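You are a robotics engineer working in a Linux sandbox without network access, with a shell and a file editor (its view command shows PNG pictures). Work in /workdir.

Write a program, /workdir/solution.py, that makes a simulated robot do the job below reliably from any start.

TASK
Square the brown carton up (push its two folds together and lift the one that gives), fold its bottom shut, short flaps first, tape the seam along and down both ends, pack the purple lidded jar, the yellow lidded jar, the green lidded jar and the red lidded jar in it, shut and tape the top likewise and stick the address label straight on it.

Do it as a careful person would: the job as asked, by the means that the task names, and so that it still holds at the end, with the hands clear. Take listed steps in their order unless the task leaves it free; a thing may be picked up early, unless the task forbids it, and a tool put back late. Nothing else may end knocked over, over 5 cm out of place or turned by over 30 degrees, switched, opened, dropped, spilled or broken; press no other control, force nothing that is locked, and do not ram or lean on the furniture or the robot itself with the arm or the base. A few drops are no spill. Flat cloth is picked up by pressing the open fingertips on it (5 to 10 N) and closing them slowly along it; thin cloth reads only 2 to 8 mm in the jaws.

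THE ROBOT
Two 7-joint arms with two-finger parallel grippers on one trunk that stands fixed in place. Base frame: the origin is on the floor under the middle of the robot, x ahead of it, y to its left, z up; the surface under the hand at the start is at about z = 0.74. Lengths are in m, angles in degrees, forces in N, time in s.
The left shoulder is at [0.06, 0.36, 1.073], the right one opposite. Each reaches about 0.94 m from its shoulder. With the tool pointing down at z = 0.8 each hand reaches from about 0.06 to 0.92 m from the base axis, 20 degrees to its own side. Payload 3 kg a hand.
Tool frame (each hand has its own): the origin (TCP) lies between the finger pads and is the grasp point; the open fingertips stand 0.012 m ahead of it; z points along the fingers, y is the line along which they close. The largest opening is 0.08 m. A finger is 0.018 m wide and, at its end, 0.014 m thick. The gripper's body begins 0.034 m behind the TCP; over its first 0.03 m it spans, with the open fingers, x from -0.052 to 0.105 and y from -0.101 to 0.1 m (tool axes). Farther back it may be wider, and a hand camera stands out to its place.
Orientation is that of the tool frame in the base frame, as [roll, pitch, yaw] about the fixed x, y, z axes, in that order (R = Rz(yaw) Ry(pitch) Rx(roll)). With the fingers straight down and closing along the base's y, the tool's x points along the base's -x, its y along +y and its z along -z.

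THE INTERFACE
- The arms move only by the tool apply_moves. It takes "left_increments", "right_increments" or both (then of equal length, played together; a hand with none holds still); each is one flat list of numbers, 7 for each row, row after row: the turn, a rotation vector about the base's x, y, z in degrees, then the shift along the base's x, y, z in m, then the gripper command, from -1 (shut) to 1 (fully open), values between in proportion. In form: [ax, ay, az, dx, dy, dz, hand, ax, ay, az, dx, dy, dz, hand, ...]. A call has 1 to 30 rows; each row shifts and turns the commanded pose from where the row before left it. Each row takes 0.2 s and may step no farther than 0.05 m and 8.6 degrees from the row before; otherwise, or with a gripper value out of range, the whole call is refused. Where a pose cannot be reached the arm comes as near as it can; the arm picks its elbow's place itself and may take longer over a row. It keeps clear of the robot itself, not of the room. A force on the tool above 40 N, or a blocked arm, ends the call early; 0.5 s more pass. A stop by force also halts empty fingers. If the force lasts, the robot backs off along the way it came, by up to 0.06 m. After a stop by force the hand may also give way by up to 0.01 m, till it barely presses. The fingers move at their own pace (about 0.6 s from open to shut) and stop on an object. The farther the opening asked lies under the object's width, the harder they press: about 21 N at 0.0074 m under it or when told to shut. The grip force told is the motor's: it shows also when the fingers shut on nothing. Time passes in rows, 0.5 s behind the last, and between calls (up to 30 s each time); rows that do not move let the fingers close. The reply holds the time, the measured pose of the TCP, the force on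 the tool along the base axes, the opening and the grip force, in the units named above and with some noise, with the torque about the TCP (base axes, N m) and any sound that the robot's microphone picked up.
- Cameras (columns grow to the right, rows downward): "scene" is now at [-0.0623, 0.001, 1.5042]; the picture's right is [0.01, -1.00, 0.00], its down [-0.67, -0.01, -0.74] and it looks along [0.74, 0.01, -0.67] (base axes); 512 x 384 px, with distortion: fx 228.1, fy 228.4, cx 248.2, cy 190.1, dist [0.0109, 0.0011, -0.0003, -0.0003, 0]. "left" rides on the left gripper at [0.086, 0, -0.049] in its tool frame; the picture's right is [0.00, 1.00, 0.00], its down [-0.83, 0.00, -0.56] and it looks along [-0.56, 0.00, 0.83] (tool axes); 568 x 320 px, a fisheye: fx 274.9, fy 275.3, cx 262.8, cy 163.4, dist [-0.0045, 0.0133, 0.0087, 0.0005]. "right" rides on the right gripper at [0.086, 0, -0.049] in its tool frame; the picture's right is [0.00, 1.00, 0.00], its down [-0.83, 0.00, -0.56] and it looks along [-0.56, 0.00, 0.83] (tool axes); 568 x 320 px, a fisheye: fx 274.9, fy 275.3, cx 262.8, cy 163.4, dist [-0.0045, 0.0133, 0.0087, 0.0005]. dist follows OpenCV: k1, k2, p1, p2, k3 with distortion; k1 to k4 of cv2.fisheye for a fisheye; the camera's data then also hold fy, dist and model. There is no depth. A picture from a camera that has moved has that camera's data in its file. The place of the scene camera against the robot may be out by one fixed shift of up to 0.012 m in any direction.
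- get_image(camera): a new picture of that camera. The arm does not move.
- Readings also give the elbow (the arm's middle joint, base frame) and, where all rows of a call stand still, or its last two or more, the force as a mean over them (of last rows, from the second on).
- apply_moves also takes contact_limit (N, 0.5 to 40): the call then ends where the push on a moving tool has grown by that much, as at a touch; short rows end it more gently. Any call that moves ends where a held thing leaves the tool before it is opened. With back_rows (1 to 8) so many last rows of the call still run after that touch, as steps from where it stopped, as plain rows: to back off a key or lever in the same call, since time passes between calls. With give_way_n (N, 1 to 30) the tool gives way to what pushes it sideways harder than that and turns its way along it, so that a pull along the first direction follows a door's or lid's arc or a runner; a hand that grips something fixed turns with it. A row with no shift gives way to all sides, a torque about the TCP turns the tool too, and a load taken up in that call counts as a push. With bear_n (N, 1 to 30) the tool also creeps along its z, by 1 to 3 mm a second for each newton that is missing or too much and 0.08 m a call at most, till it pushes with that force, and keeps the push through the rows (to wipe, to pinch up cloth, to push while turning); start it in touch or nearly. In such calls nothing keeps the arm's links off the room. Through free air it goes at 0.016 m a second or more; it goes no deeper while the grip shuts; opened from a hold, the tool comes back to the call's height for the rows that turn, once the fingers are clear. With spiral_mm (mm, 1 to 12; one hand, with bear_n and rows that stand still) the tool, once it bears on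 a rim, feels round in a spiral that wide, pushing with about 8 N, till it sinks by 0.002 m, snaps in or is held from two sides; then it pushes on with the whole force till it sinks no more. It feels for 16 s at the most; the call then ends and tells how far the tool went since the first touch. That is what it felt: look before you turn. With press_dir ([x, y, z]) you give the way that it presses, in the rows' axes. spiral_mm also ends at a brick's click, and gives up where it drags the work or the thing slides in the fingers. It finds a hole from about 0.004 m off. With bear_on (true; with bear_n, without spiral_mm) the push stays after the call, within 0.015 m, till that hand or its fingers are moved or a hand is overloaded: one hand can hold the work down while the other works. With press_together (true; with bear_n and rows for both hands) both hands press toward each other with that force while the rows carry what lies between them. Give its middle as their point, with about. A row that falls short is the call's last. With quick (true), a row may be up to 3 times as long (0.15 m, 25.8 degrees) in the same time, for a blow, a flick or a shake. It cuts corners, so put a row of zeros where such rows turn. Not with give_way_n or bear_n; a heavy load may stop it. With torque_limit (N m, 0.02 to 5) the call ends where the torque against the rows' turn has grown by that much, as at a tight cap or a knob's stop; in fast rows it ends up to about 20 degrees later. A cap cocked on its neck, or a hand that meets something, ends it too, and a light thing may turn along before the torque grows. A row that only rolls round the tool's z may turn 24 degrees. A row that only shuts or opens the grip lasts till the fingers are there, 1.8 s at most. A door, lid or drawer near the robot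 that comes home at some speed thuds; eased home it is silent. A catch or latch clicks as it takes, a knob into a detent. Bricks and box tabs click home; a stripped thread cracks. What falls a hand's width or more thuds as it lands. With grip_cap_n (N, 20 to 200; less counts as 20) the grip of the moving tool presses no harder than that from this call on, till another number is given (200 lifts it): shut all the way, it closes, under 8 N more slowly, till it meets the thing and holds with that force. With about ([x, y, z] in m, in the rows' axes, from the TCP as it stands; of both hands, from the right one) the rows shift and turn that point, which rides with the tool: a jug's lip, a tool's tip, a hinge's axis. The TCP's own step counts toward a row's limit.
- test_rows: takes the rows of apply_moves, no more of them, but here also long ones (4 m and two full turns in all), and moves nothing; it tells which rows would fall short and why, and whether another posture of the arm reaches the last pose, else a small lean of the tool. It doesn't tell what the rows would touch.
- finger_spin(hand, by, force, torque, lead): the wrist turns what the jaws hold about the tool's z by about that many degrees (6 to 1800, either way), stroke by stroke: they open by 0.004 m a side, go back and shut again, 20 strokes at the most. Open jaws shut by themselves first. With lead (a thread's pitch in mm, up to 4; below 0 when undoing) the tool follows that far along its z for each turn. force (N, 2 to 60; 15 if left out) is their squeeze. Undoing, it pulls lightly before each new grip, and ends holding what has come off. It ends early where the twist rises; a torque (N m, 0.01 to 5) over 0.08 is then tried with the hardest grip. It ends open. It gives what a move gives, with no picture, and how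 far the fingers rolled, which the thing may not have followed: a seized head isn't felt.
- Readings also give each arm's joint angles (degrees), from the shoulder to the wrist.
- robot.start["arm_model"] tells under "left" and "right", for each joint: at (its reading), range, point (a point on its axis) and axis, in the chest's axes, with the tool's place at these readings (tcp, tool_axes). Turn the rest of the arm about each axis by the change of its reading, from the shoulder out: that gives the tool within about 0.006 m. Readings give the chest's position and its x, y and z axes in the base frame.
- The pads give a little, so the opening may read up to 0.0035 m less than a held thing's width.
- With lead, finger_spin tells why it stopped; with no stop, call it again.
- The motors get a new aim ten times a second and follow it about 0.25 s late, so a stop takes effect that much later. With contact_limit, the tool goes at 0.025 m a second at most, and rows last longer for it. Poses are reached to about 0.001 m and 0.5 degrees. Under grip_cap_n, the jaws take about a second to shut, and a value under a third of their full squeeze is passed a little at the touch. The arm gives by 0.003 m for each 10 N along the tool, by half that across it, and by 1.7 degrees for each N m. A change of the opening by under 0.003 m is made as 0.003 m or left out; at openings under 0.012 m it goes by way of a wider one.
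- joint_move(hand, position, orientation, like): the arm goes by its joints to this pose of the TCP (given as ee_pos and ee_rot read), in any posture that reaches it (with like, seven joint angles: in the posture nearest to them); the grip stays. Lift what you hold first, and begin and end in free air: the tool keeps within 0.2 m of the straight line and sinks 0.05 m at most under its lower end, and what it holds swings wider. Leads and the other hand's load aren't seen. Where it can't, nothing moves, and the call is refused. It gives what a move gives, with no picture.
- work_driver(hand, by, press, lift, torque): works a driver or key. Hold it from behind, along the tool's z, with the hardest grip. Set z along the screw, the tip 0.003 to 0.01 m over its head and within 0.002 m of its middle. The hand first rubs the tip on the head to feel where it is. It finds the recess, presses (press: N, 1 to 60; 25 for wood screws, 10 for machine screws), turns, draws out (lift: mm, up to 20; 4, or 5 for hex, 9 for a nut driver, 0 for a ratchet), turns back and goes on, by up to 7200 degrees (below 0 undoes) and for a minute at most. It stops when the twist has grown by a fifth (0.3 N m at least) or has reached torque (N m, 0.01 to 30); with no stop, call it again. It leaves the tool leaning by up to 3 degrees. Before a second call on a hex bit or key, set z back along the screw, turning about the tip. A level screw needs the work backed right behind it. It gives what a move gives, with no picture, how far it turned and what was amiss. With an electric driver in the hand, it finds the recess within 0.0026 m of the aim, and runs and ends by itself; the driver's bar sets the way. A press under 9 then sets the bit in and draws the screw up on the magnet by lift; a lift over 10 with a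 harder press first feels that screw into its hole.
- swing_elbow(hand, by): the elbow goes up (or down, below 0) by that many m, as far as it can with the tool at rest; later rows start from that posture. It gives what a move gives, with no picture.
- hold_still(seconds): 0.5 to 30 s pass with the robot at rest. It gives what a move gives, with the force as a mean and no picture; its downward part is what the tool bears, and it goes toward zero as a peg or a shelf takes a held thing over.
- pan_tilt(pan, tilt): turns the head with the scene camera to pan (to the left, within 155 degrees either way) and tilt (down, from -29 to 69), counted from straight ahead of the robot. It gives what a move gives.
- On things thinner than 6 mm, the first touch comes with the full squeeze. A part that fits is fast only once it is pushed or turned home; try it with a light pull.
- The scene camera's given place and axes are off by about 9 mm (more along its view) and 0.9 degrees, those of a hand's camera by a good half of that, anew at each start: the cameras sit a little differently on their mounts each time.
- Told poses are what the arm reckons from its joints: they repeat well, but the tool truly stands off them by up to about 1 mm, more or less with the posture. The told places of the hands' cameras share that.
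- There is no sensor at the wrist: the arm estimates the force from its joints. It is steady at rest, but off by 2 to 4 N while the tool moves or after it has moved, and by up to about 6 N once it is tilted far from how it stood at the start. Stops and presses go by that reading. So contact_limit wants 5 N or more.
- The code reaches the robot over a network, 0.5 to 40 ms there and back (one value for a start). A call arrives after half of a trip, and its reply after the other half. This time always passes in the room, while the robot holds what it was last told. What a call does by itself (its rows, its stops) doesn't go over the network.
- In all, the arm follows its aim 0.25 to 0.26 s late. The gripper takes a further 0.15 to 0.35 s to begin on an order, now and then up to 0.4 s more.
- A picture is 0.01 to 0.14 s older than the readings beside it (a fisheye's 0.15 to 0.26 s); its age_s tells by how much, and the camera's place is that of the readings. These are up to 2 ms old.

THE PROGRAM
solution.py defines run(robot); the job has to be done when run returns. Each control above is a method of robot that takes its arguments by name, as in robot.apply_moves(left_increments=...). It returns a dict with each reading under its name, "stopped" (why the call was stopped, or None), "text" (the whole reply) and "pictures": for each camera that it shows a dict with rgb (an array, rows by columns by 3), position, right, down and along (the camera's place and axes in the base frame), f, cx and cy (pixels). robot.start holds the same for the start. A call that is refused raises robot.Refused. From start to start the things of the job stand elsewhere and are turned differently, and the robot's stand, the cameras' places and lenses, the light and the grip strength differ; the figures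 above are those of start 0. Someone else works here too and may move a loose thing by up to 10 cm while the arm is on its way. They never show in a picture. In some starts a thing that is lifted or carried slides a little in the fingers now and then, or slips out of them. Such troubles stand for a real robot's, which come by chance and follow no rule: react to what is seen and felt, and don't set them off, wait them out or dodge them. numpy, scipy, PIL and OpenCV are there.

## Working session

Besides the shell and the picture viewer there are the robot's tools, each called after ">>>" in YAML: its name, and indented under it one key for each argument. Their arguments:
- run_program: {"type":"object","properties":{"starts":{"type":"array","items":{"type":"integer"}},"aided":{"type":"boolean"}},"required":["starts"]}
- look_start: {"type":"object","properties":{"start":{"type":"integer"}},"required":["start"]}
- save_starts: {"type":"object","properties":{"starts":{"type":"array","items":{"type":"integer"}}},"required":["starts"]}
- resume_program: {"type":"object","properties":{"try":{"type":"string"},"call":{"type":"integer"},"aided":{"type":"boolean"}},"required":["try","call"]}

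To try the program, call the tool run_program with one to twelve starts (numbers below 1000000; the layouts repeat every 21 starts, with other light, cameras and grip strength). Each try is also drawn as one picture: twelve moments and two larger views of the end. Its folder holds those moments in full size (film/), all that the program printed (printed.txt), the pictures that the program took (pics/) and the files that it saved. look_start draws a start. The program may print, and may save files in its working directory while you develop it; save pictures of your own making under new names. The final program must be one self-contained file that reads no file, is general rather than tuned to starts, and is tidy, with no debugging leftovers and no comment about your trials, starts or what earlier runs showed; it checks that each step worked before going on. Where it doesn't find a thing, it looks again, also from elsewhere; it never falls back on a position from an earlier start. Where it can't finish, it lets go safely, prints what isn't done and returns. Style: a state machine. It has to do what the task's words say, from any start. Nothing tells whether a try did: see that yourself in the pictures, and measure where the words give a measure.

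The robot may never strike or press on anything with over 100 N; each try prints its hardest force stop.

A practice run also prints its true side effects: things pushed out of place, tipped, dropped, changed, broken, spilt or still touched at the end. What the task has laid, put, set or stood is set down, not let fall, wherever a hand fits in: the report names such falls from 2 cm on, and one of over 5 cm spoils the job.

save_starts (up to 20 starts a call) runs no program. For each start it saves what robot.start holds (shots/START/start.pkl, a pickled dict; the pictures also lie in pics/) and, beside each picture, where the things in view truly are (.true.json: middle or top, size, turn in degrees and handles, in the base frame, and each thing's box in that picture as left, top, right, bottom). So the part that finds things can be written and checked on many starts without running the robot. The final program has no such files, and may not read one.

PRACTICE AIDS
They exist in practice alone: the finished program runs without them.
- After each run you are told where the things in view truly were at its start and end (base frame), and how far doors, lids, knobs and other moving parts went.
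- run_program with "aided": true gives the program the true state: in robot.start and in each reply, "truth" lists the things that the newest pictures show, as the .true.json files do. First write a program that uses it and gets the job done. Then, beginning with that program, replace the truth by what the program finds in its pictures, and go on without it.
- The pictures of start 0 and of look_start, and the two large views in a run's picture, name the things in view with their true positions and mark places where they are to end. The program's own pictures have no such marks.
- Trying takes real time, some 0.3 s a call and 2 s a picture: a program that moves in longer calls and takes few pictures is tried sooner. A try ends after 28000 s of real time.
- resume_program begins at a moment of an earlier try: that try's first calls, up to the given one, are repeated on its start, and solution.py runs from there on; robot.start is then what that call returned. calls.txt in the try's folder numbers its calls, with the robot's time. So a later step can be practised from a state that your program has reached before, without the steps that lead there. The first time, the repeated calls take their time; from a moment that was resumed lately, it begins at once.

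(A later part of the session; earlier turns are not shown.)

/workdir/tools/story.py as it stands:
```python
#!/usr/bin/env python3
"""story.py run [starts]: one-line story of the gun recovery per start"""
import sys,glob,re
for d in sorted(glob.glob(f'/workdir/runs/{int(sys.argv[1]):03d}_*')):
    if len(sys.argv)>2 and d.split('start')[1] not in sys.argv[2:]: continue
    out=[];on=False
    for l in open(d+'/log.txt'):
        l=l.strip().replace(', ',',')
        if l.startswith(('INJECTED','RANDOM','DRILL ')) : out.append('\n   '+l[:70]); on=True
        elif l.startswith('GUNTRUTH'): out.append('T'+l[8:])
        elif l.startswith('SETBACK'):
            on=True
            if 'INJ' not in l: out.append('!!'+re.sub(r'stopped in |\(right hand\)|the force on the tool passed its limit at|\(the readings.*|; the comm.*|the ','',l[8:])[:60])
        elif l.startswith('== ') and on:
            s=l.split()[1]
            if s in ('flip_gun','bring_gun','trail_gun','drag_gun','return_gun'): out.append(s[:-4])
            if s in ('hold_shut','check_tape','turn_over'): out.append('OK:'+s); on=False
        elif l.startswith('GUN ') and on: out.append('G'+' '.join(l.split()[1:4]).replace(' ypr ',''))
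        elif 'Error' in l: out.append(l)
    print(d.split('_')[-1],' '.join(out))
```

>>> run_program:
  starts: [66,43,47]
  aided: true

```text
start 66: the program ran to its end; ended at 1033 s after 474 calls; force stops 0; side effects: none; picture: runs/085_start66/film.png
truly, at the start (base frame, m): brown carton middle [0.722, -0.006, 0.742], turned -103.0 degrees; purple lidded jar middle [0.748, 0.287, 0.782], turned -85.0 degrees; brown carton inside top [0.678, 0.004, 0.813], turned -103.0 degrees; yellow lidded jar middle [0.768, 0.199, 0.782], turned -67.0 degrees; green lidded jar middle [0.832, 0.306, 0.782], turned -72.0 degrees; red lidded jar middle [0.852, 0.218, 0.782], turned -89.0 degrees; address label middle [0.848, -0.295, 0.815], turned -93.0 degrees; brown carton back bottom flap middle [0.606, -0.123, 0.751], turned to 0.0 degrees (shut 90.0, open 0.0); brown carton right bottom flap middle [0.604, -0.148, 0.744], turned to -0.0 degrees (shut 90.0, open 0.0); brown carton back wall middle [0.69, -0.142, 0.751], turned to 178.0 degrees (shut 90.0, open 0.0); brown carton front bottom flap middle [0.637, 0.014, 0.742], turned to 0.0 degrees (shut 90.0, open 0.0); parcel board middle [0.8, 0.253, 0.745], turned -77.0 degrees; brown carton left bottom flap middle [0.647, 0.037, 0.748], turned to 0.0 degrees (shut 90.0, open 0.0); brown carton back top flap middle [0.774, -0.162, 0.751], turned to 0.0 degrees (shut 90.0, open 0.0); brown carton left wall middle [0.727, 0.018, 0.748], turned to 2.0 degrees (shut 90.0, open 0.0); brown carton front top flap middle [0.806, -0.026, 0.742], turned to 0.0 degrees (shut 90.0, open 0.0)
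truly, at the end (base frame, m): brown carton middle [0.736, -0.003, 0.742], turned -107.0 degrees; purple lidded jar middle [0.748, 0.287, 0.782], turned -85.0 degrees; brown carton inside top [0.694, 0.009, 0.813], turned -107.0 degrees; yellow lidded jar middle [0.768, 0.199, 0.782], turned -67.0 degrees; green lidded jar middle [0.832, 0.306, 0.782], turned -72.0 degrees; red lidded jar middle [0.852, 0.218, 0.782], turned -89.0 degrees; address label middle [0.849, -0.295, 0.815], turned -92.0 degrees; red tape gun middle [0.745, -0.426, 0.769], turned 10.0 degrees; brown carton right wall middle [0.689, -0.162, 0.744], turned to 2.0 degrees (shut 90.0, open 0.0); label feeder middle [0.875, -0.296, 0.777], turned -92.0 degrees; brown carton right bottom flap middle [0.61, -0.138, 0.744], turned to -0.1 degrees (shut 90.0, open 0.0); brown carton right top flap middle [0.768, -0.185, 0.744], turned to 0.4 degrees (shut 90.0, open 0.0); brown carton back wall middle [0.696, -0.137, 0.751], turned to 178.0 degrees (shut 90.0, open 0.0); brown carton back bottom flap middle [0.613, -0.112, 0.75], turned to 0.5 degrees (shut 90.0, open 0.0); brown carton back top flap middle [0.779, -0.162, 0.751], turned to -0.2 degrees (shut 90.0, open 0.0); parcel board middle [0.8, 0.253, 0.745], turned -77.0 degrees
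truly, parts that move: brown carton back bottom flap turns from 90 (shut) to 0 (open) degrees: 0 at the start, 0 to 0.5 on the way, 0.5 at the end; brown carton right bottom flap turns from 90 (shut) to 0 (open) degrees: -0 at the start, -0.1 to -0 on the way, -0.1 at the end; brown carton back wall turns from 90 (shut) to 0 (open) degrees: 178 at the start, 178 to 178 on the way, 178 at the end; brown carton front bottom flap turns from 90 (shut) to 0 (open) degrees: 0 at the start, 0 to 0.5 on the way, 0.5 at the end; brown carton left bottom flap turns from 90 (shut) to 0 (open) degrees: 0 at the start, -0.1 to 0 on the way, -0.1 at the end; brown carton back top flap turns from 90 (shut) to 0 (open) degrees: 0 at the start, -0.2 to 0 on the way, -0.2 at the end; brown carton left wall turns from 90 (shut) to 0 (open) degrees: 2 at the start, 2 to 2 on the way, 2 at the end; brown carton front top flap turns from 90 (shut) to 0 (open) degrees: 0 at the start, 0 to 0.4 on the way, 0.4 at the end
Setback in trail_gun: stopped in row 6 (right hand): the held thing left the tool; the commanded pose is now the measured one
Setback in flip_gun: stopped in row 1 (right hand): the held thing left the tool; the commanded pose is now the measured one

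start 43: the program ran to its end; ended at 1057 s after 456 calls; force stops 0; side effects: none; picture: runs/085_start43/film.png
truly, at the start (base frame, m): brown carton middle [0.724, 0.006, 0.742], turned -105.0 degrees; purple lidded jar middle [0.762, 0.29, 0.782], turned -98.0 degrees; brown carton inside top [0.681, 0.017, 0.813], turned -105.0 degrees; yellow lidded jar middle [0.762, 0.2, 0.782], turned -80.0 degrees; green lidded jar middle [0.848, 0.29, 0.782], turned -85.0 degrees; red lidded jar middle [0.848, 0.2, 0.782], turned -102.0 degrees; address label middle [0.849, -0.3, 0.815], turned -83.0 degrees; brown carton back bottom flap middle [0.605, -0.108, 0.751], turned to 0.0 degrees (shut 90.0, open 0.0); brown carton right bottom flap middle [0.602, -0.133, 0.744], turned to -0.0 degrees (shut 90.0, open 0.0); brown carton back wall middle [0.688, -0.13, 0.751], turned to 178.0 degrees (shut 90.0, open 0.0); brown carton back top flap middle [0.772, -0.152, 0.751], turned to 0.0 degrees (shut 90.0, open 0.0); brown carton front bottom flap middle [0.64, 0.028, 0.742], turned to 0.0 degrees (shut 90.0, open 0.0); brown carton left bottom flap middle [0.65, 0.051, 0.748], turned to 0.0 degrees (shut 90.0, open 0.0); brown carton left wall middle [0.73, 0.03, 0.748], turned to 2.0 degrees (shut 90.0, open 0.0); brown carton front top flap middle [0.807, -0.016, 0.742], turned to 0.0 degrees (shut 90.0, open 0.0); brown carton left top flap middle [0.81, 0.009, 0.748], turned to 0.0 degrees (shut 90.0, open 0.0)
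truly, at the end (base frame, m): brown carton middle [0.724, 0.006, 0.742], turned -105.0 degrees; purple lidded jar middle [0.762, 0.29, 0.782], turned -98.0 degrees; brown carton inside top [0.681, 0.017, 0.813], turned -105.0 degrees; yellow lidded jar middle [0.762, 0.2, 0.782], turned -80.0 degrees; green lidded jar middle [0.848, 0.29, 0.782], turned -85.0 degrees; red lidded jar middle [0.848, 0.2, 0.782], turned -102.0 degrees; address label middle [0.853, -0.301, 0.815], turned -80.0 degrees; brown carton right bottom flap middle [0.602, -0.133, 0.744], turned to -0.0 degrees (shut 90.0, open 0.0); red tape gun middle [0.734, -0.412, 0.769], turned -172.0 degrees; brown carton back bottom flap middle [0.605, -0.108, 0.751], turned to 0.0 degrees (shut 90.0, open 0.0); brown carton back wall middle [0.688, -0.13, 0.751], turned to 178.0 degrees (shut 90.0, open 0.0); brown carton left bottom flap middle [0.65, 0.051, 0.748], turned to 0.0 degrees (shut 90.0, open 0.0); brown carton back top flap middle [0.772, -0.152, 0.751], turned to 0.0 degrees (shut 90.0, open 0.0); parcel board middle [0.805, 0.245, 0.745], turned -90.0 degrees; brown carton front bottom flap middle [0.64, 0.028, 0.742], turned to 0.0 degrees (shut 90.0, open 0.0)
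truly, parts that move: brown carton back bottom flap turns from 90 (shut) to 0 (open) degrees: 0 at the start, 0 to 0 on the way, 0 at the end; brown carton right bottom flap turns from 90 (shut) to 0 (open) degrees: -0 at the start, -0 to -0 on the way, -0 at the end; brown carton back wall turns from 90 (shut) to 0 (open) degrees: 178 at the start, 178 to 178 on the way, 178 at the end; brown carton back top flap turns from 90 (shut) to 0 (open) degrees: 0 at the start, 0 to 0 on the way, 0 at the end; brown carton front bottom flap turns from 90 (shut) to 0 (open) degrees: 0 at the start, 0 to 0 on the way, 0 at the end; brown carton left bottom flap turns from 90 (shut) to 0 (open) degrees: 0 at the start, 0 to 0 on the way, 0 at the end; brown carton left wall turns from 90 (shut) to 0 (open) degrees: 2 at the start, 2 to 2 on the way, 2 at the end; brown carton front top flap turns from 90 (shut) to 0 (open) degrees: 0 at the start, 0 to 0 on the way, 0 at the end
Setback in return_gun: stopped in row 6 (right hand): the held thing left the tool; the commanded pose is now the measured one
Setback in seize_gun: the fingers have not taken the stray gun
Setback in seize_gun: the fingers have not taken the stray gun
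Setback in seize_gun: the fingers have not taken the stray gun
Setback in seize_gun: the fingers have not taken the stray gun
Setback in seize_gun: the fingers have not taken the stray gun
Setback in seize_gun: the fingers have not taken the stray gun
Setback in seize_gun: the fingers have not taken the stray gun
Setback in seize_gun: the fingers have not taken the stray gun
Setback in seize_gun: the fingers have not taken the stray gun
Setback in seize_gun: the fingers have not taken the stray gun
Setback in seize_gun: the fingers have not taken the stray gun
Setback in seize_gun: the fingers have not taken the stray gun
Not done: shutting and taping the bottom; packing the purple jar; packing the yellow jar; packing the green jar; packing the red jar; shutting and taping the top; putting the tape gun back; sticking the label on straight

start 47: the program ran to its end; ended at 1095 s after 477 calls; force stops 0; side effects: none; picture: runs/085_start47/film.png
truly, at the start (base frame, m): brown carton middle [0.723, 0.013, 0.742], turned -83.0 degrees; purple lidded jar middle [0.765, 0.3, 0.782], turned -103.0 degrees; brown carton inside top [0.679, 0.008, 0.813], turned -83.0 degrees; yellow lidded jar middle [0.757, 0.21, 0.782], turned -85.0 degrees; green lidded jar middle [0.851, 0.292, 0.782], turned -90.0 degrees; red lidded jar middle [0.842, 0.202, 0.782], turned -107.0 degrees; address label middle [0.834, -0.285, 0.815], turned -82.0 degrees; brown carton back bottom flap middle [0.655, -0.136, 0.751], turned to 0.0 degrees (shut 90.0, open 0.0); brown carton front bottom flap middle [0.638, 0.003, 0.742], turned to 0.0 degrees (shut 90.0, open 0.0); brown carton back wall middle [0.74, -0.126, 0.751], turned to 178.0 degrees (shut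 90.0, open 0.0); brown carton left bottom flap middle [0.639, 0.028, 0.748], turned to 0.0 degrees (shut 90.0, open 0.0); brown carton left wall middle [0.72, 0.038, 0.748], turned to 2.0 degrees (shut 90.0, open 0.0); brown carton back top flap middle [0.826, -0.115, 0.751], turned to 0.0 degrees (shut 90.0, open 0.0); parcel board middle [0.804, 0.251, 0.745], turned -95.0 degrees; brown carton front top flap middle [0.809, 0.024, 0.742], turned to 0.0 degrees (shut 90.0, open 0.0); brown carton left top flap middle [0.802, 0.048, 0.748], turned to 0.0 degrees (shut 90.0, open 0.0)
truly, at the end (base frame, m): brown carton middle [0.763, 0.049, 0.742], turned -90.0 degrees; purple lidded jar middle [0.765, 0.3, 0.782], turned -103.0 degrees; brown carton inside top [0.719, 0.049, 0.813], turned -90.0 degrees; yellow lidded jar middle [0.757, 0.21, 0.782], turned -85.0 degrees; green lidded jar middle [0.851, 0.292, 0.782], turned -90.0 degrees; red lidded jar middle [0.842, 0.202, 0.782], turned -107.0 degrees; address label middle [0.834, -0.285, 0.815], turned -82.0 degrees; red tape gun middle [0.749, -0.425, 0.769], turned 10.0 degrees; label feeder middle [0.859, -0.282, 0.777], turned -82.0 degrees; brown carton right bottom flap middle [0.68, -0.115, 0.744], turned to -0.0 degrees (shut 90.0, open 0.0); brown carton left bottom flap middle [0.681, 0.075, 0.748], turned to 0.0 degrees (shut 90.0, open 0.0); parcel board middle [0.804, 0.251, 0.745], turned -95.0 degrees; brown carton back bottom flap middle [0.676, -0.09, 0.75], turned to 0.4 degrees (shut 90.0, open 0.0); brown carton front bottom flap middle [0.677, 0.05, 0.742], turned to 0.3 degrees (shut 90.0, open 0.0); brown carton right wall middle [0.762, -0.116, 0.744], turned to 2.0 degrees (shut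 90.0, open 0.0); brown carton back wall middle [0.763, -0.091, 0.751], turned to 178.0 degrees (shut 90.0, open 0.0)
truly, parts that move: brown carton back bottom flap turns from 90 (shut) to 0 (open) degrees: 0 at the start, 0 to 0.6 on the way, 0.4 at the end; brown carton front bottom flap turns from 90 (shut) to 0 (open) degrees: 0 at the start, 0 to 0.3 on the way, 0.3 at the end; brown carton back wall turns from 90 (shut) to 0 (open) degrees: 178 at the start, 178 to 178 on the way, 178 at the end; brown carton left bottom flap turns from 90 (shut) to 0 (open) degrees: 0 at the start, 0 to 0 on the way, 0 at the end; brown carton left wall turns from 90 (shut) to 0 (open) degrees: 2 at the start, 2 to 2 on the way, 2 at the end; brown carton back top flap turns from 90 (shut) to 0 (open) degrees: 0 at the start, -0.5 to 0 on the way, -0.5 at the end; brown carton front top flap turns from 90 (shut) to 0 (open) degrees: 0 at the start, 0 to 0 on the way, 0 at the end; brown carton left top flap turns from 90 (shut) to 0 (open) degrees: 0 at the start, 0 to 0 on the way, 0 at the end
```

```bash
cd /workdir && python3 tools/story.py 85 | sed 's/GNone score \[\[[0-9.]*\]\] //g' | cut -c1-400; grep -B8 -A22 -m1 'SETBACK return' runs/085_start43/log.txt | grep -v 'GUN None\|find:' | cut -c1-150
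```

```text
start43 
   DRILL ('flip',) flip trail G[661,-494,756][-19,-4,179] bring G[653,-470,754][13,-5,179] flip trail G[655,-501,769][-19,0,0] bring G[664,-480,769][13,0,0] G[664,-480,769][14,0,0] 
   DRILL ('caught',0.1) T hanging fresh [671,-254,987] [652,-274,1079] 85.0 103 return trail G[679,-491,769][0,0,0] bring G[664,-481,769][13,0,0] G[664,-481,769][13,0,0] 
   DRILL ('flip',) flip trail G[662,-495,755][-19,-5,180] bring G[653,-475,757][14,-5,181] flip trail G[656,-502,769][-19,0,0] bring G[664,-481,769][13,0,0] G[665,-481,769][13,0,0] 
   DRILL ('caught',0.03) T hanging fresh [668,-288,1054] [651,-287,1147] 62.0 90 return !!return_gun row 6 : held thing left tool G[821,-383,769][188,0,0] !!seize_gun fingers have not taken stray gun G[821,-382,769][188,0,0] !!seize_gun fingers have not taken stray gun G[821,-382,769][188,0,0] !!seize_gun fingers have not taken stray gun G[821,-383,769][188,0,0] !!seize_gun fingers have not taken 
start47 
   DRILL ('flip',) flip trail G[666,-472,756][-19,-4,181] bring G[644,-453,759][9,-4,179] flip trail G[658,-479,769][-20,0,0] bring G[662,-458,769][9,0,0] G[662,-458,769][9,0,0] 
   DRILL ('caught',0.1) T hanging fresh [673,-243,990] [654,-267,1080] 85.0 106 return trail G[676,-467,769][0,0,0] G[675,-467,769][1,0,0] 
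   DRILL ('flip',) flip trail G[667,-481,768][-19,0,183] bring G[655,-451,754][9,-5,180] flip trail G[655,-477,769][-19,0,0] bring G[662,-459,769][9,0,0] G[661,-459,769][9,0,0] 
   DRILL ('caught',0.03) T hanging fresh [673,-256,1058] [652,-290,1145] 84.0 113 return trail G[605,-466,769][0,0,0] bring G[661,-459,769][9,0,0] G[661,-459,769][9,0,0] 
   DRILL ('flip',) flip trail G[665,-480,760][-19,-4,181] bring G[656,-459,759][10,-4,181] flip trail G[664,-481,769][-19,0,0] bring G[662,-459,769][9,0,0] G[663,-458,769][9,0,0] 
   DRILL ('drop',0,10,80,0.68,-0.45) T dropped fresh [618,-107,772] [594,-14,773] -65.0 173 G[597,-18,773][-65,0,188] bring G[658,-451,754][8,-5,179] flip trail G[655,-477,769][-20,0,0] bring G[662,-458,769][9,0,0]
start66 
   DRILL ('flip',) flip trail !!trail_gun row 6 : held thing left tool G[672,-624,772][53,-21,269] bring G[646,-477,769][3,0,0] bring G[660,-459,769][10,0,0] G[660,-460,769][10,0,0] 
   DRILL ('caught',0.1) T hanging fresh [671,-251,988] [652,-271,1079] 84.0 104 return trail G[677,-466,769][0,0,0] G[677,-466,769][0,0,0] 
   DRILL ('flip',) flip trail G[662,-481,768][-18,0,183] bring G[654,-451,757][10,-4,179] flip !!flip_gun row 1 : held thing left tool G[644,-454,760][11,-4,181] flip trail G[662,-481,769][-19,0,0] bring G[660,-460,769][9,0,0] G[660,-460,769][9,0,0] 
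   DRILL ('caught',0.03) T hanging fresh [668,-289,1054] [651,-288,1147] 101.0 90 return trail G[605,-467,769][0,0,0] bring G[660,-460,769][10,0,0] G[660,-460,769][10,0,0] 
   DRILL ('flip',) flip trail G[662,-481,769][-18,0,183] bring G[653,-452,755][10,-5,179] flip trail G[652,-477,769][-19,0,0] bring G[660,-460,769][9,0,0] G[660,-460,769][9,0,0] 
   DRILL ('drop',0,10,80,0.68,-0.45) T dropped fresh [572,-248,768] [523,-166,766] -49.0 179 G[525,-168,769][-49,0,181] bring G[657,-454,754][9,-4,179] flip trail G[653,-479,769][-19,0,0] bring G[659,-459,769][10,0,0]
264 t591 grasp_gun:2145 |R [677,-478,766] F[0.0,-2.6,0.8] g49.9
265 t593 grasp:998 |R [677,-478,766] F[-1.2,-1.9,0.2] g22.0
266 t594 grasp:1002 |R [677,-479,796] F[-0.2,-1.9,-6.6] g22.0
267 t600 take_stock:2098 |R [707,-471,1082] F[2.2,-1.7,-7.8] g22.0
268 t603 take_stock:2099 |R [651,-284,1130] F[-1.8,-2.7,-6.3] g22.0
   GUNTRUTH hanging fresh [668, -288, 1054] [651, -287, 1147] 62.0 90
== return_gun (after call 269) jut 0.0 hang 0.0
270 t604 return_gun:1479 |R [660,-477,1131] F[0.0,-3.6,-1.5] g0.0 >> heard: thud STOP stopped in row 6 (right hand): the held thing left the tool; the
SETBACK return_gun stopped in row 6 (right hand): the held thing left the tool; the commanded pose is now the measured one
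   TRUTH carton[724,6,742]y-105t0 purple[762,290,782]y-98t0 yellow[762,200,782]y-80t0 green[848,290,782]y-85t0 red[848,200,782]y-102t0 label[853,-301,
== recover (after call 273)
274 t606 recover:950 |L [520,300,1050] F[0.5,0.0,1.0] g80.0 |R [660,-477,1132] F[0.6,-2.8,-1.5] g0.0
275 t608 withdraw:967 |L [520,300,1050] F[0.5,-0.1,1.0] g80.0 |R [660,-477,1132] F[0.5,-2.8,-1.6] g12.1
276 t608 withdraw:975 |L [520,300,1050] F[0.3,0.1,1.0] g80.0
277 t611 withdraw:975 |R [520,-300,1050] F[-0.8,-2.1,-1.5] g12.1
== take_stock (after call 277)
== seize_gun (after call 277)
   GUN [821,-383,769] ypr [188,0,0] score [[0.63]] ERR [-1.9,0.4,-0.0,-0.4]
281 t621 seize_gun:1510 |R [696,-380,1050] F[-2.5,-2.4,-1.8] g80.0
282 t623 seize_gun:1511 |R [696,-381,1050] F[-0.7,0.0,0.8] g60.1
283 t635 seize_gun:1512 |R [817,-383,828] F[-3.3,0.2,3.4] g60.1 STOP stopped in row 8 (right hand): the force on the tool changed by as much as was as
284 t637 grasp:998 |R [817,-383,826] F[-1.6,-1.2,0.0] g0.0
SETBACK seize_gun the fingers have not taken the stray gun
   TRUTH carton[724,6,742]y-105t0 purple[762,290,782]y-98t0 yellow[762,200,782]y-80t0 green[848,290,782]y-85t0 red[848,200,782]y-102t0 label[853,-301,
== recover (after call 287)
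288 t639 recover:950 |L [520,300,1050] F[-1.2,-0.5,-0.8] g80.0 |R [817,-383,826] F[-1.5,-1.3,0.0] g0.0
289 t640 withdraw:967 |L [520,300,1050] F[-1.0,-0.6,-0.6] g80.0 |R [817,-383,826] F[-1.4,-1.1,0.1] g12.1
290 t643 withdraw:973 |R [822,-382,1012] F[-0.2,0.0,-0.3] g12.1 >> right hand out of reach, approached as far as the arm can: row 11 (row 11: the arm 
291 t644 withdraw:975 |L [520,300,1050] F[-0.7,0.3,0.7] g80.0
292 t649 withdraw:975 |R [520,-301,1050] F[-0.1,-2.0,1.1] g12.1
```

```bash
cd /workdir; python3 tools/build.py strict=0 keep=0 && python3 -c "import solution"; cat tools/sum.sh; df -h /workdir | tail -1; du -sh runs
```

```text
#!/bin/bash
# summary of the last N runs
for R in $(ls -d /workdir/runs/* | tail -${1:-1}); do echo "## $R  last: $(grep '^==' $R/log.txt | tail -1)"; grep -B${2:-1} "SETBACK\|STOP\|Error\|REFUSED" $R/log.txt | cut -c1-${3:-230}; done
/dev/vda        252G  7.1G   75G   9% /
5.6G	runs
```

>>> run_program:
  starts: [0,1,11,14,58,60,62,64,65,66]
  aided: true

```text
start 0: the program ran to its end; ended at 947 s after 510 calls; force stops 1, the hardest at 40 N; side effects: none; picture: runs/086_start0/film.png
truly, at the start (base frame, m): brown carton middle [0.713, 0.023, 0.742], turned -82.0 degrees; purple lidded jar middle [0.771, 0.291, 0.782], turned -103.0 degrees; brown carton inside top [0.669, 0.017, 0.813], turned -82.0 degrees; yellow lidded jar middle [0.763, 0.201, 0.782], turned -85.0 degrees; green lidded jar middle [0.857, 0.283, 0.782], turned -90.0 degrees; red lidded jar middle [0.849, 0.193, 0.782], turned -107.0 degrees; address label middle [0.826, -0.281, 0.815], turned -85.0 degrees; brown carton back bottom flap middle [0.646, -0.127, 0.751], turned to 0.0 degrees (shut 90.0, open 0.0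); brown carton back wall middle [0.732, -0.115, 0.751], turned to 178.0 degrees (shut 90.0, open 0.0); label feeder middle [0.852, -0.278, 0.777], turned -85.0 degrees; brown carton back top flap middle [0.817, -0.104, 0.751], turned to 0.0 degrees (shut 90.0, open 0.0); brown carton front bottom flap middle [0.627, 0.012, 0.742], turned to 0.0 degrees (shut 90.0, open 0.0); red tape gun middle [0.762, -0.451, 0.769], turned 14.0 degrees; brown carton left bottom flap middle [0.628, 0.037, 0.748], turned to 0.0 degrees (shut 90.0, open 0.0)
truly, at the end (base frame, m): brown carton middle [0.633, -0.149, 0.792], turned 172.0 degrees; address label middle [0.634, -0.105, 0.845], turned -98.0 degrees; brown carton front top flap middle [0.638, -0.114, 0.843], turned to 90.3 degrees (shut 90.0, open 0.0); brown carton right top flap middle [0.579, -0.067, 0.839], turned to 89.9 degrees (shut 90.0, open 0.0); brown carton right wall middle [0.544, -0.064, 0.792], turned to 87.4 degrees (shut 90.0, open 0.0); brown carton left top flap middle [0.7, -0.087, 0.839], turned to 89.9 degrees (shut 90.0, open 0.0); brown carton back top flap middle [0.642, -0.041, 0.843], turned to 90.2 degrees (shut 90.0, open 0.0); brown carton left wall middle [0.736, -0.091, 0.792], turned to 87.4 degrees (shut 90.0, open 0.0); brown carton back wall middle [0.647, -0.006, 0.792], turned to 92.6 degrees (shut 90.0, open 0.0); red tape gun middle [0.772, -0.449, 0.769], turned 13.0 degrees; parcel board middle [0.81, 0.242, 0.745], turned -95.0 degrees; label feeder middle [0.852, -0.278, 0.777], turned -85.0 degrees
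truly, parts that move: brown carton back bottom flap turns from 90 (shut) to 0 (open) degrees: 0 at the start, -88.9 to 90.3 on the way, 90 at the end; brown carton back wall turns from 90 (shut) to 0 (open) degrees: 178 at the start, 46.6 to 178 on the way, 92.6 at the end; brown carton back top flap turns from 90 (shut) to 0 (open) degrees: 0 at the start, -117.3 to 90.5 on the way, 90.2 at the end; brown carton front bottom flap turns from 90 (shut) to 0 (open) degrees: 0 at the start, -89.7 to 90.3 on the way, 90 at the end; brown carton left bottom flap turns from 90 (shut) to 0 (open) degrees: 0 at the start, 0 to 102.4 on the way, 89.7 at the end; brown carton left wall turns from 90 (shut) to 0 (open) degrees: 2 at the start, 2 to 89.6 on the way, 87.4 at the end; brown carton left top flap turns from 90 (shut) to 0 (open) degrees: 0 at the start, -102.5 to 100.5 on the way, 89.9 at the end; brown carton right wall turns from 90 (shut) to 0 (open) degrees: 2 at the start, 2 to 133.4 on the way, 87.4 at the end
Setback in square_up: stopped in row 3 (left hand): the force on the tool passed its limit at 40 N (the readings are from after the stop); the commanded pose is now the measured one

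start 1: the program ran to its end; ended at 1139 s after 548 calls; force stops 2, the hardest at 40 N; side effects: none; picture: runs/086_start1/film.png
truly, at the start (base frame, m): brown carton middle [0.724, 0.006, 0.742], turned -105.0 degrees; purple lidded jar middle [0.762, 0.29, 0.782], turned -98.0 degrees; brown carton inside top [0.681, 0.017, 0.813], turned -105.0 degrees; yellow lidded jar middle [0.762, 0.2, 0.782], turned -80.0 degrees; green lidded jar middle [0.848, 0.29, 0.782], turned -85.0 degrees; red lidded jar middle [0.848, 0.2, 0.782], turned -102.0 degrees; address label middle [0.849, -0.3, 0.815], turned -83.0 degrees; brown carton right bottom flap middle [0.602, -0.133, 0.744], turned to -0.0 degrees (shut 90.0, open 0.0); brown carton back bottom flap middle [0.605, -0.108, 0.751], turned to 0.0 degrees (shut 90.0, open 0.0); brown carton back wall middle [0.688, -0.13, 0.751], turned to 178.0 degrees (shut 90.0, open 0.0); brown carton back top flap middle [0.772, -0.152, 0.751], turned to 0.0 degrees (shut 90.0, open 0.0); brown carton front bottom flap middle [0.64, 0.028, 0.742], turned to 0.0 degrees (shut 90.0, open 0.0); brown carton left bottom flap middle [0.65, 0.051, 0.748], turned to 0.0 degrees (shut 90.0, open 0.0); brown carton left wall middle [0.73, 0.03, 0.748], turned to 2.0 degrees (shut 90.0, open 0.0); red tape gun middle [0.746, -0.44, 0.769], turned 14.0 degrees; brown carton front top flap middle [0.807, -0.016, 0.742], turned to 0.0 degrees (shut 90.0, open 0.0)
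truly, at the end (base frame, m): brown carton middle [0.639, -0.15, 0.861], turned -6.0 degrees; purple lidded jar middle [0.762, 0.29, 0.782], turned -98.0 degrees; brown carton inside top [0.646, -0.078, 0.906], turned -6.0 degrees; yellow lidded jar middle [0.762, 0.2, 0.782], turned -80.0 degrees; green lidded jar middle [0.848, 0.29, 0.782], turned -85.0 degrees; red lidded jar middle [0.848, 0.2, 0.782], turned -102.0 degrees; address label middle [0.849, -0.3, 0.815], turned -83.0 degrees; brown carton front bottom flap middle [0.642, -0.122, 0.934], turned to 52.5 degrees (shut 90.0, open 0.0); brown carton left bottom flap middle [0.587, -0.074, 0.909], turned to 88.1 degrees (shut 90.0, open 0.0); brown carton left wall middle [0.552, -0.069, 0.861], turned to 88.4 degrees (shut 90.0, open 0.0); brown carton back bottom flap middle [0.654, -0.035, 0.934], turned to 52.3 degrees (shut 90.0, open 0.0); brown carton right bottom flap middle [0.709, -0.084, 0.909], turned to 88.1 degrees (shut 90.0, open 0.0); red tape gun middle [0.727, -0.213, 0.789], turned -172.0 degrees; brown carton front top flap middle [0.639, -0.149, 0.775], turned to 1.5 degrees (shut 90.0, open 0.0); brown carton left top flap middle [0.552, -0.069, 0.779], turned to 0.0 degrees (shut 90.0, open 0.0); brown carton right wall middle [0.745, -0.088, 0.861], turned to 88.4 degrees (shut 90.0, open 0.0)
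truly, parts that move: brown carton right bottom flap turns from 90 (shut) to 0 (open) degrees: -0 at the start, -0 to 101.4 on the way, 88.1 at the end; brown carton back bottom flap turns from 90 (shut) to 0 (open) degrees: 0 at the start, -88.9 to 90.6 on the way, 52.3 at the end; brown carton back wall turns from 90 (shut) to 0 (open) degrees: 178 at the start, 46.3 to 178 on the way, 91.6 at the end; brown carton back top flap turns from 90 (shut) to 0 (open) degrees: 0 at the start, -1.5 to 0.8 on the way, 0.5 at the end; brown carton front bottom flap turns from 90 (shut) to 0 (open) degrees: 0 at the start, -89 to 90.3 on the way, 52.5 at the end; brown carton left bottom flap turns from 90 (shut) to 0 (open) degrees: 0 at the start, 0 to 104.1 on the way, 88.1 at the end; brown carton left wall turns from 90 (shut) to 0 (open) degrees: 2 at the start, 2 to 90 on the way, 88.4 at the end; brown carton front top flap turns from 90 (shut) to 0 (open) degrees: 0 at the start, -2 to 6.1 on the way, 1.5 at the end
Setback in carry_gun: stopped in row 4 (right hand): the held thing left the tool; the commanded pose is now the measured one
Setback in seize_gun: the fingers have not taken the stray gun
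Setback in seize_gun: the fingers have not taken the stray gun
Setback in seize_gun: the fingers have not taken the stray gun
Setback in seize_gun: the fingers have not taken the stray gun
Setback in seize_gun: the fingers have not taken the stray gun
Setback in seize_gun: the fingers have not taken the stray gun
Setback in seize_gun: the fingers have not taken the stray gun
Setback in seize_gun: the fingers have not taken the stray gun
Setback in seize_gun: the fingers have not taken the stray gun
Setback in seize_gun: the fingers have not taken the stray gun
Setback in seize_gun: the fingers have not taken the stray gun
Setback in seize_gun: the fingers have not taken the stray gun
Not done: shutting and taping the bottom; packing the purple jar; packing the yellow jar; packing the green jar; packing the red jar; shutting and taping the top; putting the tape gun back; sticking the label on straight

start 11: the program ran to its end; ended at 803 s after 470 calls; force stops 0; side effects: none; picture: runs/086_start11/film.png
truly, at the start (base frame, m): brown carton middle [0.742, 0.018, 0.742], turned -88.0 degrees; purple lidded jar middle [0.761, 0.285, 0.782], turned -100.0 degrees; brown carton inside top [0.697, 0.016, 0.813], turned -88.0 degrees; yellow lidded jar middle [0.757, 0.195, 0.782], turned -82.0 degrees; green lidded jar middle [0.846, 0.282, 0.782], turned -87.0 degrees; red lidded jar middle [0.843, 0.192, 0.782], turned -104.0 degrees; address label middle [0.822, -0.276, 0.815], turned -92.0 degrees; brown carton back bottom flap middle [0.661, -0.125, 0.751], turned to 0.0 degrees (shut 90.0, open 0.0); brown carton back wall middle [0.747, -0.122, 0.751], turned to 178.0 degrees (shut 90.0, open 0.0); label feeder middle [0.848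, -0.277, 0.777], turned -92.0 degrees; brown carton front bottom flap middle [0.655, 0.014, 0.742], turned to 0.0 degrees (shut 90.0, open 0.0); brown carton back top flap middle [0.834, -0.118, 0.751], turned to 0.0 degrees (shut 90.0, open 0.0); brown carton left bottom flap middle [0.658, 0.04, 0.748], turned to 0.0 degrees (shut 90.0, open 0.0); red tape gun middle [0.756, -0.464, 0.769], turned 3.0 degrees; brown carton left wall middle [0.741, 0.043, 0.748], turned to 2.0 degrees (shut 90.0, open 0.0)
truly, at the end (base frame, m): brown carton middle [0.642, -0.154, 0.861], turned -4.0 degrees; purple lidded jar middle [0.761, 0.285, 0.782], turned -100.0 degrees; brown carton inside top [0.647, -0.082, 0.906], turned -4.0 degrees; yellow lidded jar middle [0.757, 0.195, 0.782], turned -82.0 degrees; green lidded jar middle [0.846, 0.282, 0.782], turned -87.0 degrees; red lidded jar middle [0.843, 0.192, 0.782], turned -104.0 degrees; address label middle [0.822, -0.276, 0.815], turned -92.0 degrees; brown carton front bottom flap middle [0.644, -0.125, 0.934], turned to 52.4 degrees (shut 90.0, open 0.0); brown carton left bottom flap middle [0.588, -0.079, 0.909], turned to 88.1 degrees (shut 90.0, open 0.0); brown carton left wall middle [0.552, -0.075, 0.861], turned to 88.4 degrees (shut 90.0, open 0.0); brown carton back bottom flap middle [0.654, -0.039, 0.934], turned to 52.2 degrees (shut 90.0, open 0.0); brown carton right bottom flap middle [0.71, -0.086, 0.909], turned to 88.1 degrees (shut 90.0, open 0.0); brown carton front top flap middle [0.642, -0.153, 0.775], turned to 1.4 degrees (shut 90.0, open 0.0); brown carton left top flap middle [0.552, -0.075, 0.779], turned to 0.0 degrees (shut 90.0, open 0.0); brown carton right wall middle [0.745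, -0.089, 0.861], turned to 88.4 degrees (shut 90.0, open 0.0); brown carton back wall middle [0.656, -0.011, 0.861], turned to 91.6 degrees (shut 90.0, open 0.0)
truly, parts that move: brown carton back bottom flap turns from 90 (shut) to 0 (open) degrees: 0 at the start, -89.4 to 90.5 on the way, 52.2 at the end; brown carton back wall turns from 90 (shut) to 0 (open) degrees: 178 at the start, 46.5 to 178 on the way, 91.6 at the end; brown carton front bottom flap turns from 90 (shut) to 0 (open) degrees: 0 at the start, -90.2 to 90.3 on the way, 52.4 at the end; brown carton back top flap turns from 90 (shut) to 0 (open) degrees: 0 at the start, -2.1 to 1.1 on the way, 0 at the end; brown carton left bottom flap turns from 90 (shut) to 0 (open) degrees: 0 at the start, 0 to 105.6 on the way, 88.1 at the end; brown carton left wall turns from 90 (shut) to 0 (open) degrees: 2 at the start, 2 to 89.6 on the way, 88.4 at the end; brown carton right bottom flap turns from 90 (shut) to 0 (open) degrees: -0 at the start, -0 to 99 on the way, 88.1 at the end; brown carton left top flap turns from 90 (shut) to 0 (open) degrees: 0 at the start, 0 to 0 on the way, 0 at the end
Setback in carry_gun: stopped in row 7 (right hand): the held thing left the tool; the commanded pose is now the measured one
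Setback in seize_gun: the tape gun is not to be seen
Setback in seize_gun: the tape gun is not to be seen
Setback in seize_gun: the tape gun is not to be seen
Setback in seize_gun: the tape gun is not to be seen
Setback in seize_gun: the tape gun is not to be seen
Setback in seize_gun: the tape gun is not to be seen
Setback in seize_gun: the tape gun is not to be seen
Setback in seize_gun: the tape gun is not to be seen
Setback in seize_gun: the tape gun is not to be seen
Setback in seize_gun: the tape gun is not to be seen
Setback in seize_gun: the tape gun is not to be seen
Setback in seize_gun: the tape gun is not to be seen
Not done: shutting and taping the bottom; packing the purple jar; packing the yellow jar; packing the green jar; packing the red jar; shutting and taping the top; putting the tape gun back; sticking the label on straight

start 14: the program ran to its end; ended at 1024 s after 546 calls; force stops 0; side effects: none; picture: runs/086_start14/film.png
truly, at the start (base frame, m): brown carton middle [0.728, 0.019, 0.742], turned -101.0 degrees; purple lidded jar middle [0.762, 0.29, 0.782], turned -98.0 degrees; brown carton inside top [0.684, 0.028, 0.813], turned -101.0 degrees; yellow lidded jar middle [0.762, 0.2, 0.782], turned -80.0 degrees; green lidded jar middle [0.848, 0.29, 0.782], turned -85.0 degrees; red lidded jar middle [0.848, 0.2, 0.782], turned -102.0 degrees; address label middle [0.85, -0.278, 0.815], turned -96.0 degrees; brown carton back wall middle [0.7, -0.118, 0.751], turned to 178.0 degrees (shut 90.0, open 0.0); brown carton back bottom flap middle [0.615, -0.101, 0.751], turned to 0.0 degrees (shut 90.0, open 0.0); brown carton back top flap middle [0.784, -0.136, 0.751], turned to 0.0 degrees (shut 90.0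, open 0.0); brown carton front bottom flap middle [0.643, 0.036, 0.742], turned to 0.0 degrees (shut 90.0, open 0.0); brown carton left wall middle [0.733, 0.043, 0.748], turned to 2.0 degrees (shut 90.0, open 0.0); brown carton left bottom flap middle [0.652, 0.06, 0.748], turned to 0.0 degrees (shut 90.0, open 0.0); brown carton front top flap middle [0.812, 0.001, 0.742], turned to 0.0 degrees (shut 90.0, open 0.0); brown carton left top flap middle [0.813, 0.027, 0.748], turned to 0.0 degrees (shut 90.0, open 0.0); parcel board middle [0.805, 0.245, 0.745], turned -90.0 degrees
truly, at the end (base frame, m): brown carton middle [0.633, -0.151, 0.792], turned 171.0 degrees; address label middle [0.634, -0.106, 0.845], turned -99.0 degrees; brown carton front top flap middle [0.638, -0.116, 0.843], turned to 90.2 degrees (shut 90.0, open 0.0); brown carton right top flap middle [0.58, -0.069, 0.839], turned to 89.9 degrees (shut 90.0, open 0.0); brown carton right wall middle [0.545, -0.064, 0.792], turned to 87.5 degrees (shut 90.0, open 0.0); brown carton left top flap middle [0.701, -0.09, 0.839], turned to 89.9 degrees (shut 90.0, open 0.0); brown carton back top flap middle [0.643, -0.043, 0.843], turned to 90.2 degrees (shut 90.0, open 0.0); brown carton left wall middle [0.736, -0.094, 0.792], turned to 87.5 degrees (shut 90.0, open 0.0); brown carton back wall middle [0.649, -0.008, 0.792], turned to 92.5 degrees (shut 90.0, open 0.0); red tape gun middle [0.76, -0.444, 0.769], turned -6.0 degrees; parcel board middle [0.805, 0.245, 0.745], turned -90.0 degrees
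truly, parts that move: brown carton back wall turns from 90 (shut) to 0 (open) degrees: 178 at the start, 46.7 to 178 on the way, 92.5 at the end; brown carton back bottom flap turns from 90 (shut) to 0 (open) degrees: 0 at the start, -88.8 to 90.6 on the way, 90 at the end; brown carton back top flap turns from 90 (shut) to 0 (open) degrees: 0 at the start, -117.4 to 90.4 on the way, 90.2 at the end; brown carton front bottom flap turns from 90 (shut) to 0 (open) degrees: 0 at the start, -90.2 to 90.3 on the way, 90 at the end; brown carton left wall turns from 90 (shut) to 0 (open) degrees: 2 at the start, 2 to 89.8 on the way, 87.5 at the end; brown carton left bottom flap turns from 90 (shut) to 0 (open) degrees: 0 at the start, 0 to 103 on the way, 89.7 at the end; brown carton front top flap turns from 90 (shut) to 0 (open) degrees: 0 at the start, -119.3 to 90.3 on the way, 90.2 at the end; brown carton left top flap turns from 90 (shut) to 0 (open) degrees: 0 at the start, -102.7 to 102.8 on the way, 89.9 at the end
Setback in take_jar: stopped in row 10 (left hand): the held thing left the tool; the commanded pose is now the measured one

start 58: the program ran to its end; ended at 924 s after 489 calls; force stops 0; side effects: none; picture: runs/086_start58/film.png
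truly, at the start (base frame, m): brown carton middle [0.716, 0.044, 0.742], turned -108.0 degrees; purple lidded jar middle [0.767, 0.31, 0.782], turned -100.0 degrees; brown carton inside top [0.674, 0.057, 0.813], turned -108.0 degrees; yellow lidded jar middle [0.764, 0.22, 0.782], turned -82.0 degrees; green lidded jar middle [0.853, 0.307, 0.782], turned -87.0 degrees; red lidded jar middle [0.85, 0.217, 0.782], turned -104.0 degrees; address label middle [0.832, -0.296, 0.815], turned -81.0 degrees; brown carton back bottom flap middle [0.591, -0.063, 0.751], turned to 0.0 degrees (shut 90.0, open 0.0); brown carton back wall middle [0.674, -0.09, 0.751], turned to 178.0 degrees (shut 90.0, open 0.0); brown carton back top flap middle [0.756, -0.116, 0.751], turned to 0.0 degrees (shut 90.0, open 0.0); brown carton front bottom flap middle [0.634, 0.07, 0.742], turned to 0.0 degrees (shut 90.0, open 0.0); brown carton left bottom flap middle [0.645, 0.093, 0.748], turned to 0.0 degrees (shut 90.0, open 0.0); brown carton left wall middle [0.724, 0.068, 0.748], turned to 2.0 degrees (shut 90.0, open 0.0); parcel board middle [0.809, 0.264, 0.745], turned -92.0 degrees; brown carton front top flap middle [0.798, 0.018, 0.742], turned to 0.0 degrees (shut 90.0, open 0.0); brown carton left top flap middle [0.802, 0.043, 0.748], turned to 0.0 degrees (shut 90.0, open 0.0)
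truly, at the end (base frame, m): brown carton middle [0.635, -0.149, 0.792], turned 172.0 degrees; address label middle [0.639, -0.104, 0.845], turned -97.0 degrees; brown carton front top flap middle [0.64, -0.114, 0.843], turned to 90.3 degrees (shut 90.0, open 0.0); brown carton right top flap middle [0.582, -0.068, 0.839], turned to 89.9 degrees (shut 90.0, open 0.0); brown carton right wall middle [0.546, -0.065, 0.792], turned to 87.5 degrees (shut 90.0, open 0.0); brown carton back top flap middle [0.644, -0.042, 0.843], turned to 90.2 degrees (shut 90.0, open 0.0); brown carton left top flap middle [0.703, -0.087, 0.839], turned to 89.9 degrees (shut 90.0, open 0.0); brown carton left wall middle [0.738, -0.091, 0.792], turned to 87.5 degrees (shut 90.0, open 0.0); brown carton back wall middle [0.649, -0.006, 0.792], turned to 92.5 degrees (shut 90.0, open 0.0); parcel board middle [0.809, 0.264, 0.745], turned -92.0 degrees; red tape gun middle [0.765, -0.47, 0.769], turned 6.0 degrees
truly, parts that move: brown carton back bottom flap turns from 90 (shut) to 0 (open) degrees: 0 at the start, -89 to 90.5 on the way, 90 at the end; brown carton back wall turns from 90 (shut) to 0 (open) degrees: 178 at the start, 46.7 to 178 on the way, 92.5 at the end; brown carton back top flap turns from 90 (shut) to 0 (open) degrees: 0 at the start, -118.7 to 90.3 on the way, 90.2 at the end; brown carton front bottom flap turns from 90 (shut) to 0 (open) degrees: 0 at the start, -88.9 to 90.3 on the way, 90 at the end; brown carton left bottom flap turns from 90 (shut) to 0 (open) degrees: 0 at the start, 0 to 105.2 on the way, 89.7 at the end; brown carton left wall turns from 90 (shut) to 0 (open) degrees: 2 at the start, 2 to 89.7 on the way, 87.5 at the end; brown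 carton front top flap turns from 90 (shut) to 0 (open) degrees: 0 at the start, -118.3 to 90.3 on the way, 90.3 at the end; brown carton left top flap turns from 90 (shut) to 0 (open) degrees: 0 at the start, -101 to 98.9 on the way, 89.9 at the end

start 60: the program ran to its end; ended at 943 s after 508 calls; force stops 0; side effects: none; picture: runs/086_start60/film.png
truly, at the start (base frame, m): brown carton middle [0.729, 0.015, 0.742], turned -96.0 degrees; purple lidded jar middle [0.762, 0.29, 0.782], turned -98.0 degrees; brown carton inside top [0.685, 0.02, 0.813], turned -96.0 degrees; yellow lidded jar middle [0.762, 0.2, 0.782], turned -80.0 degrees; green lidded jar middle [0.848, 0.29, 0.782], turned -85.0 degrees; red lidded jar middle [0.848, 0.2, 0.782], turned -102.0 degrees; address label middle [0.841, -0.3, 0.815], turned -84.0 degrees; brown carton back bottom flap middle [0.63, -0.115, 0.751], turned to 0.0 degrees (shut 90.0, open 0.0); brown carton back wall middle [0.716, -0.124, 0.751], turned to 178.0 degrees (shut 90.0, open 0.0); brown carton front bottom flap middle [0.644, 0.024, 0.742], turned to 0.0 degrees (shut 90.0, open 0.0); brown carton left bottom flap middle [0.65, 0.049, 0.748], turned to 0.0 degrees (shut 90.0, open 0.0); brown carton back top flap middle [0.801, -0.132, 0.751], turned to 0.0 degrees (shut 90.0, open 0.0); parcel board middle [0.805, 0.245, 0.745], turned -90.0 degrees; brown carton left wall middle [0.732, 0.04, 0.748], turned to 2.0 degrees (shut 90.0, open 0.0); brown carton front top flap middle [0.815, 0.007, 0.742], turned to 0.0 degrees (shut 90.0, open 0.0); brown carton left top flap middle [0.814, 0.032, 0.748], turned to 0.0 degrees (shut 90.0, open 0.0)
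truly, at the end (base frame, m): brown carton middle [0.631, -0.151, 0.792], turned 171.0 degrees; address label middle [0.635, -0.108, 0.845], turned -99.0 degrees; brown carton front top flap middle [0.637, -0.116, 0.843], turned to 90.3 degrees (shut 90.0, open 0.0); brown carton right top flap middle [0.579, -0.069, 0.839], turned to 89.9 degrees (shut 90.0, open 0.0); brown carton right wall middle [0.544, -0.065, 0.792], turned to 87.6 degrees (shut 90.0, open 0.0); brown carton left top flap middle [0.7, -0.09, 0.839], turned to 89.9 degrees (shut 90.0, open 0.0); brown carton back top flap middle [0.642, -0.043, 0.843], turned to 90.2 degrees (shut 90.0, open 0.0); brown carton left wall middle [0.735, -0.094, 0.792], turned to 87.6 degrees (shut 90.0, open 0.0); red tape gun middle [0.751, -0.425, 0.769], turned 10.0 degrees; brown carton back wall middle [0.648, -0.008, 0.792], turned to 92.4 degrees (shut 90.0, open 0.0); parcel board middle [0.805, 0.245, 0.745], turned -90.0 degrees
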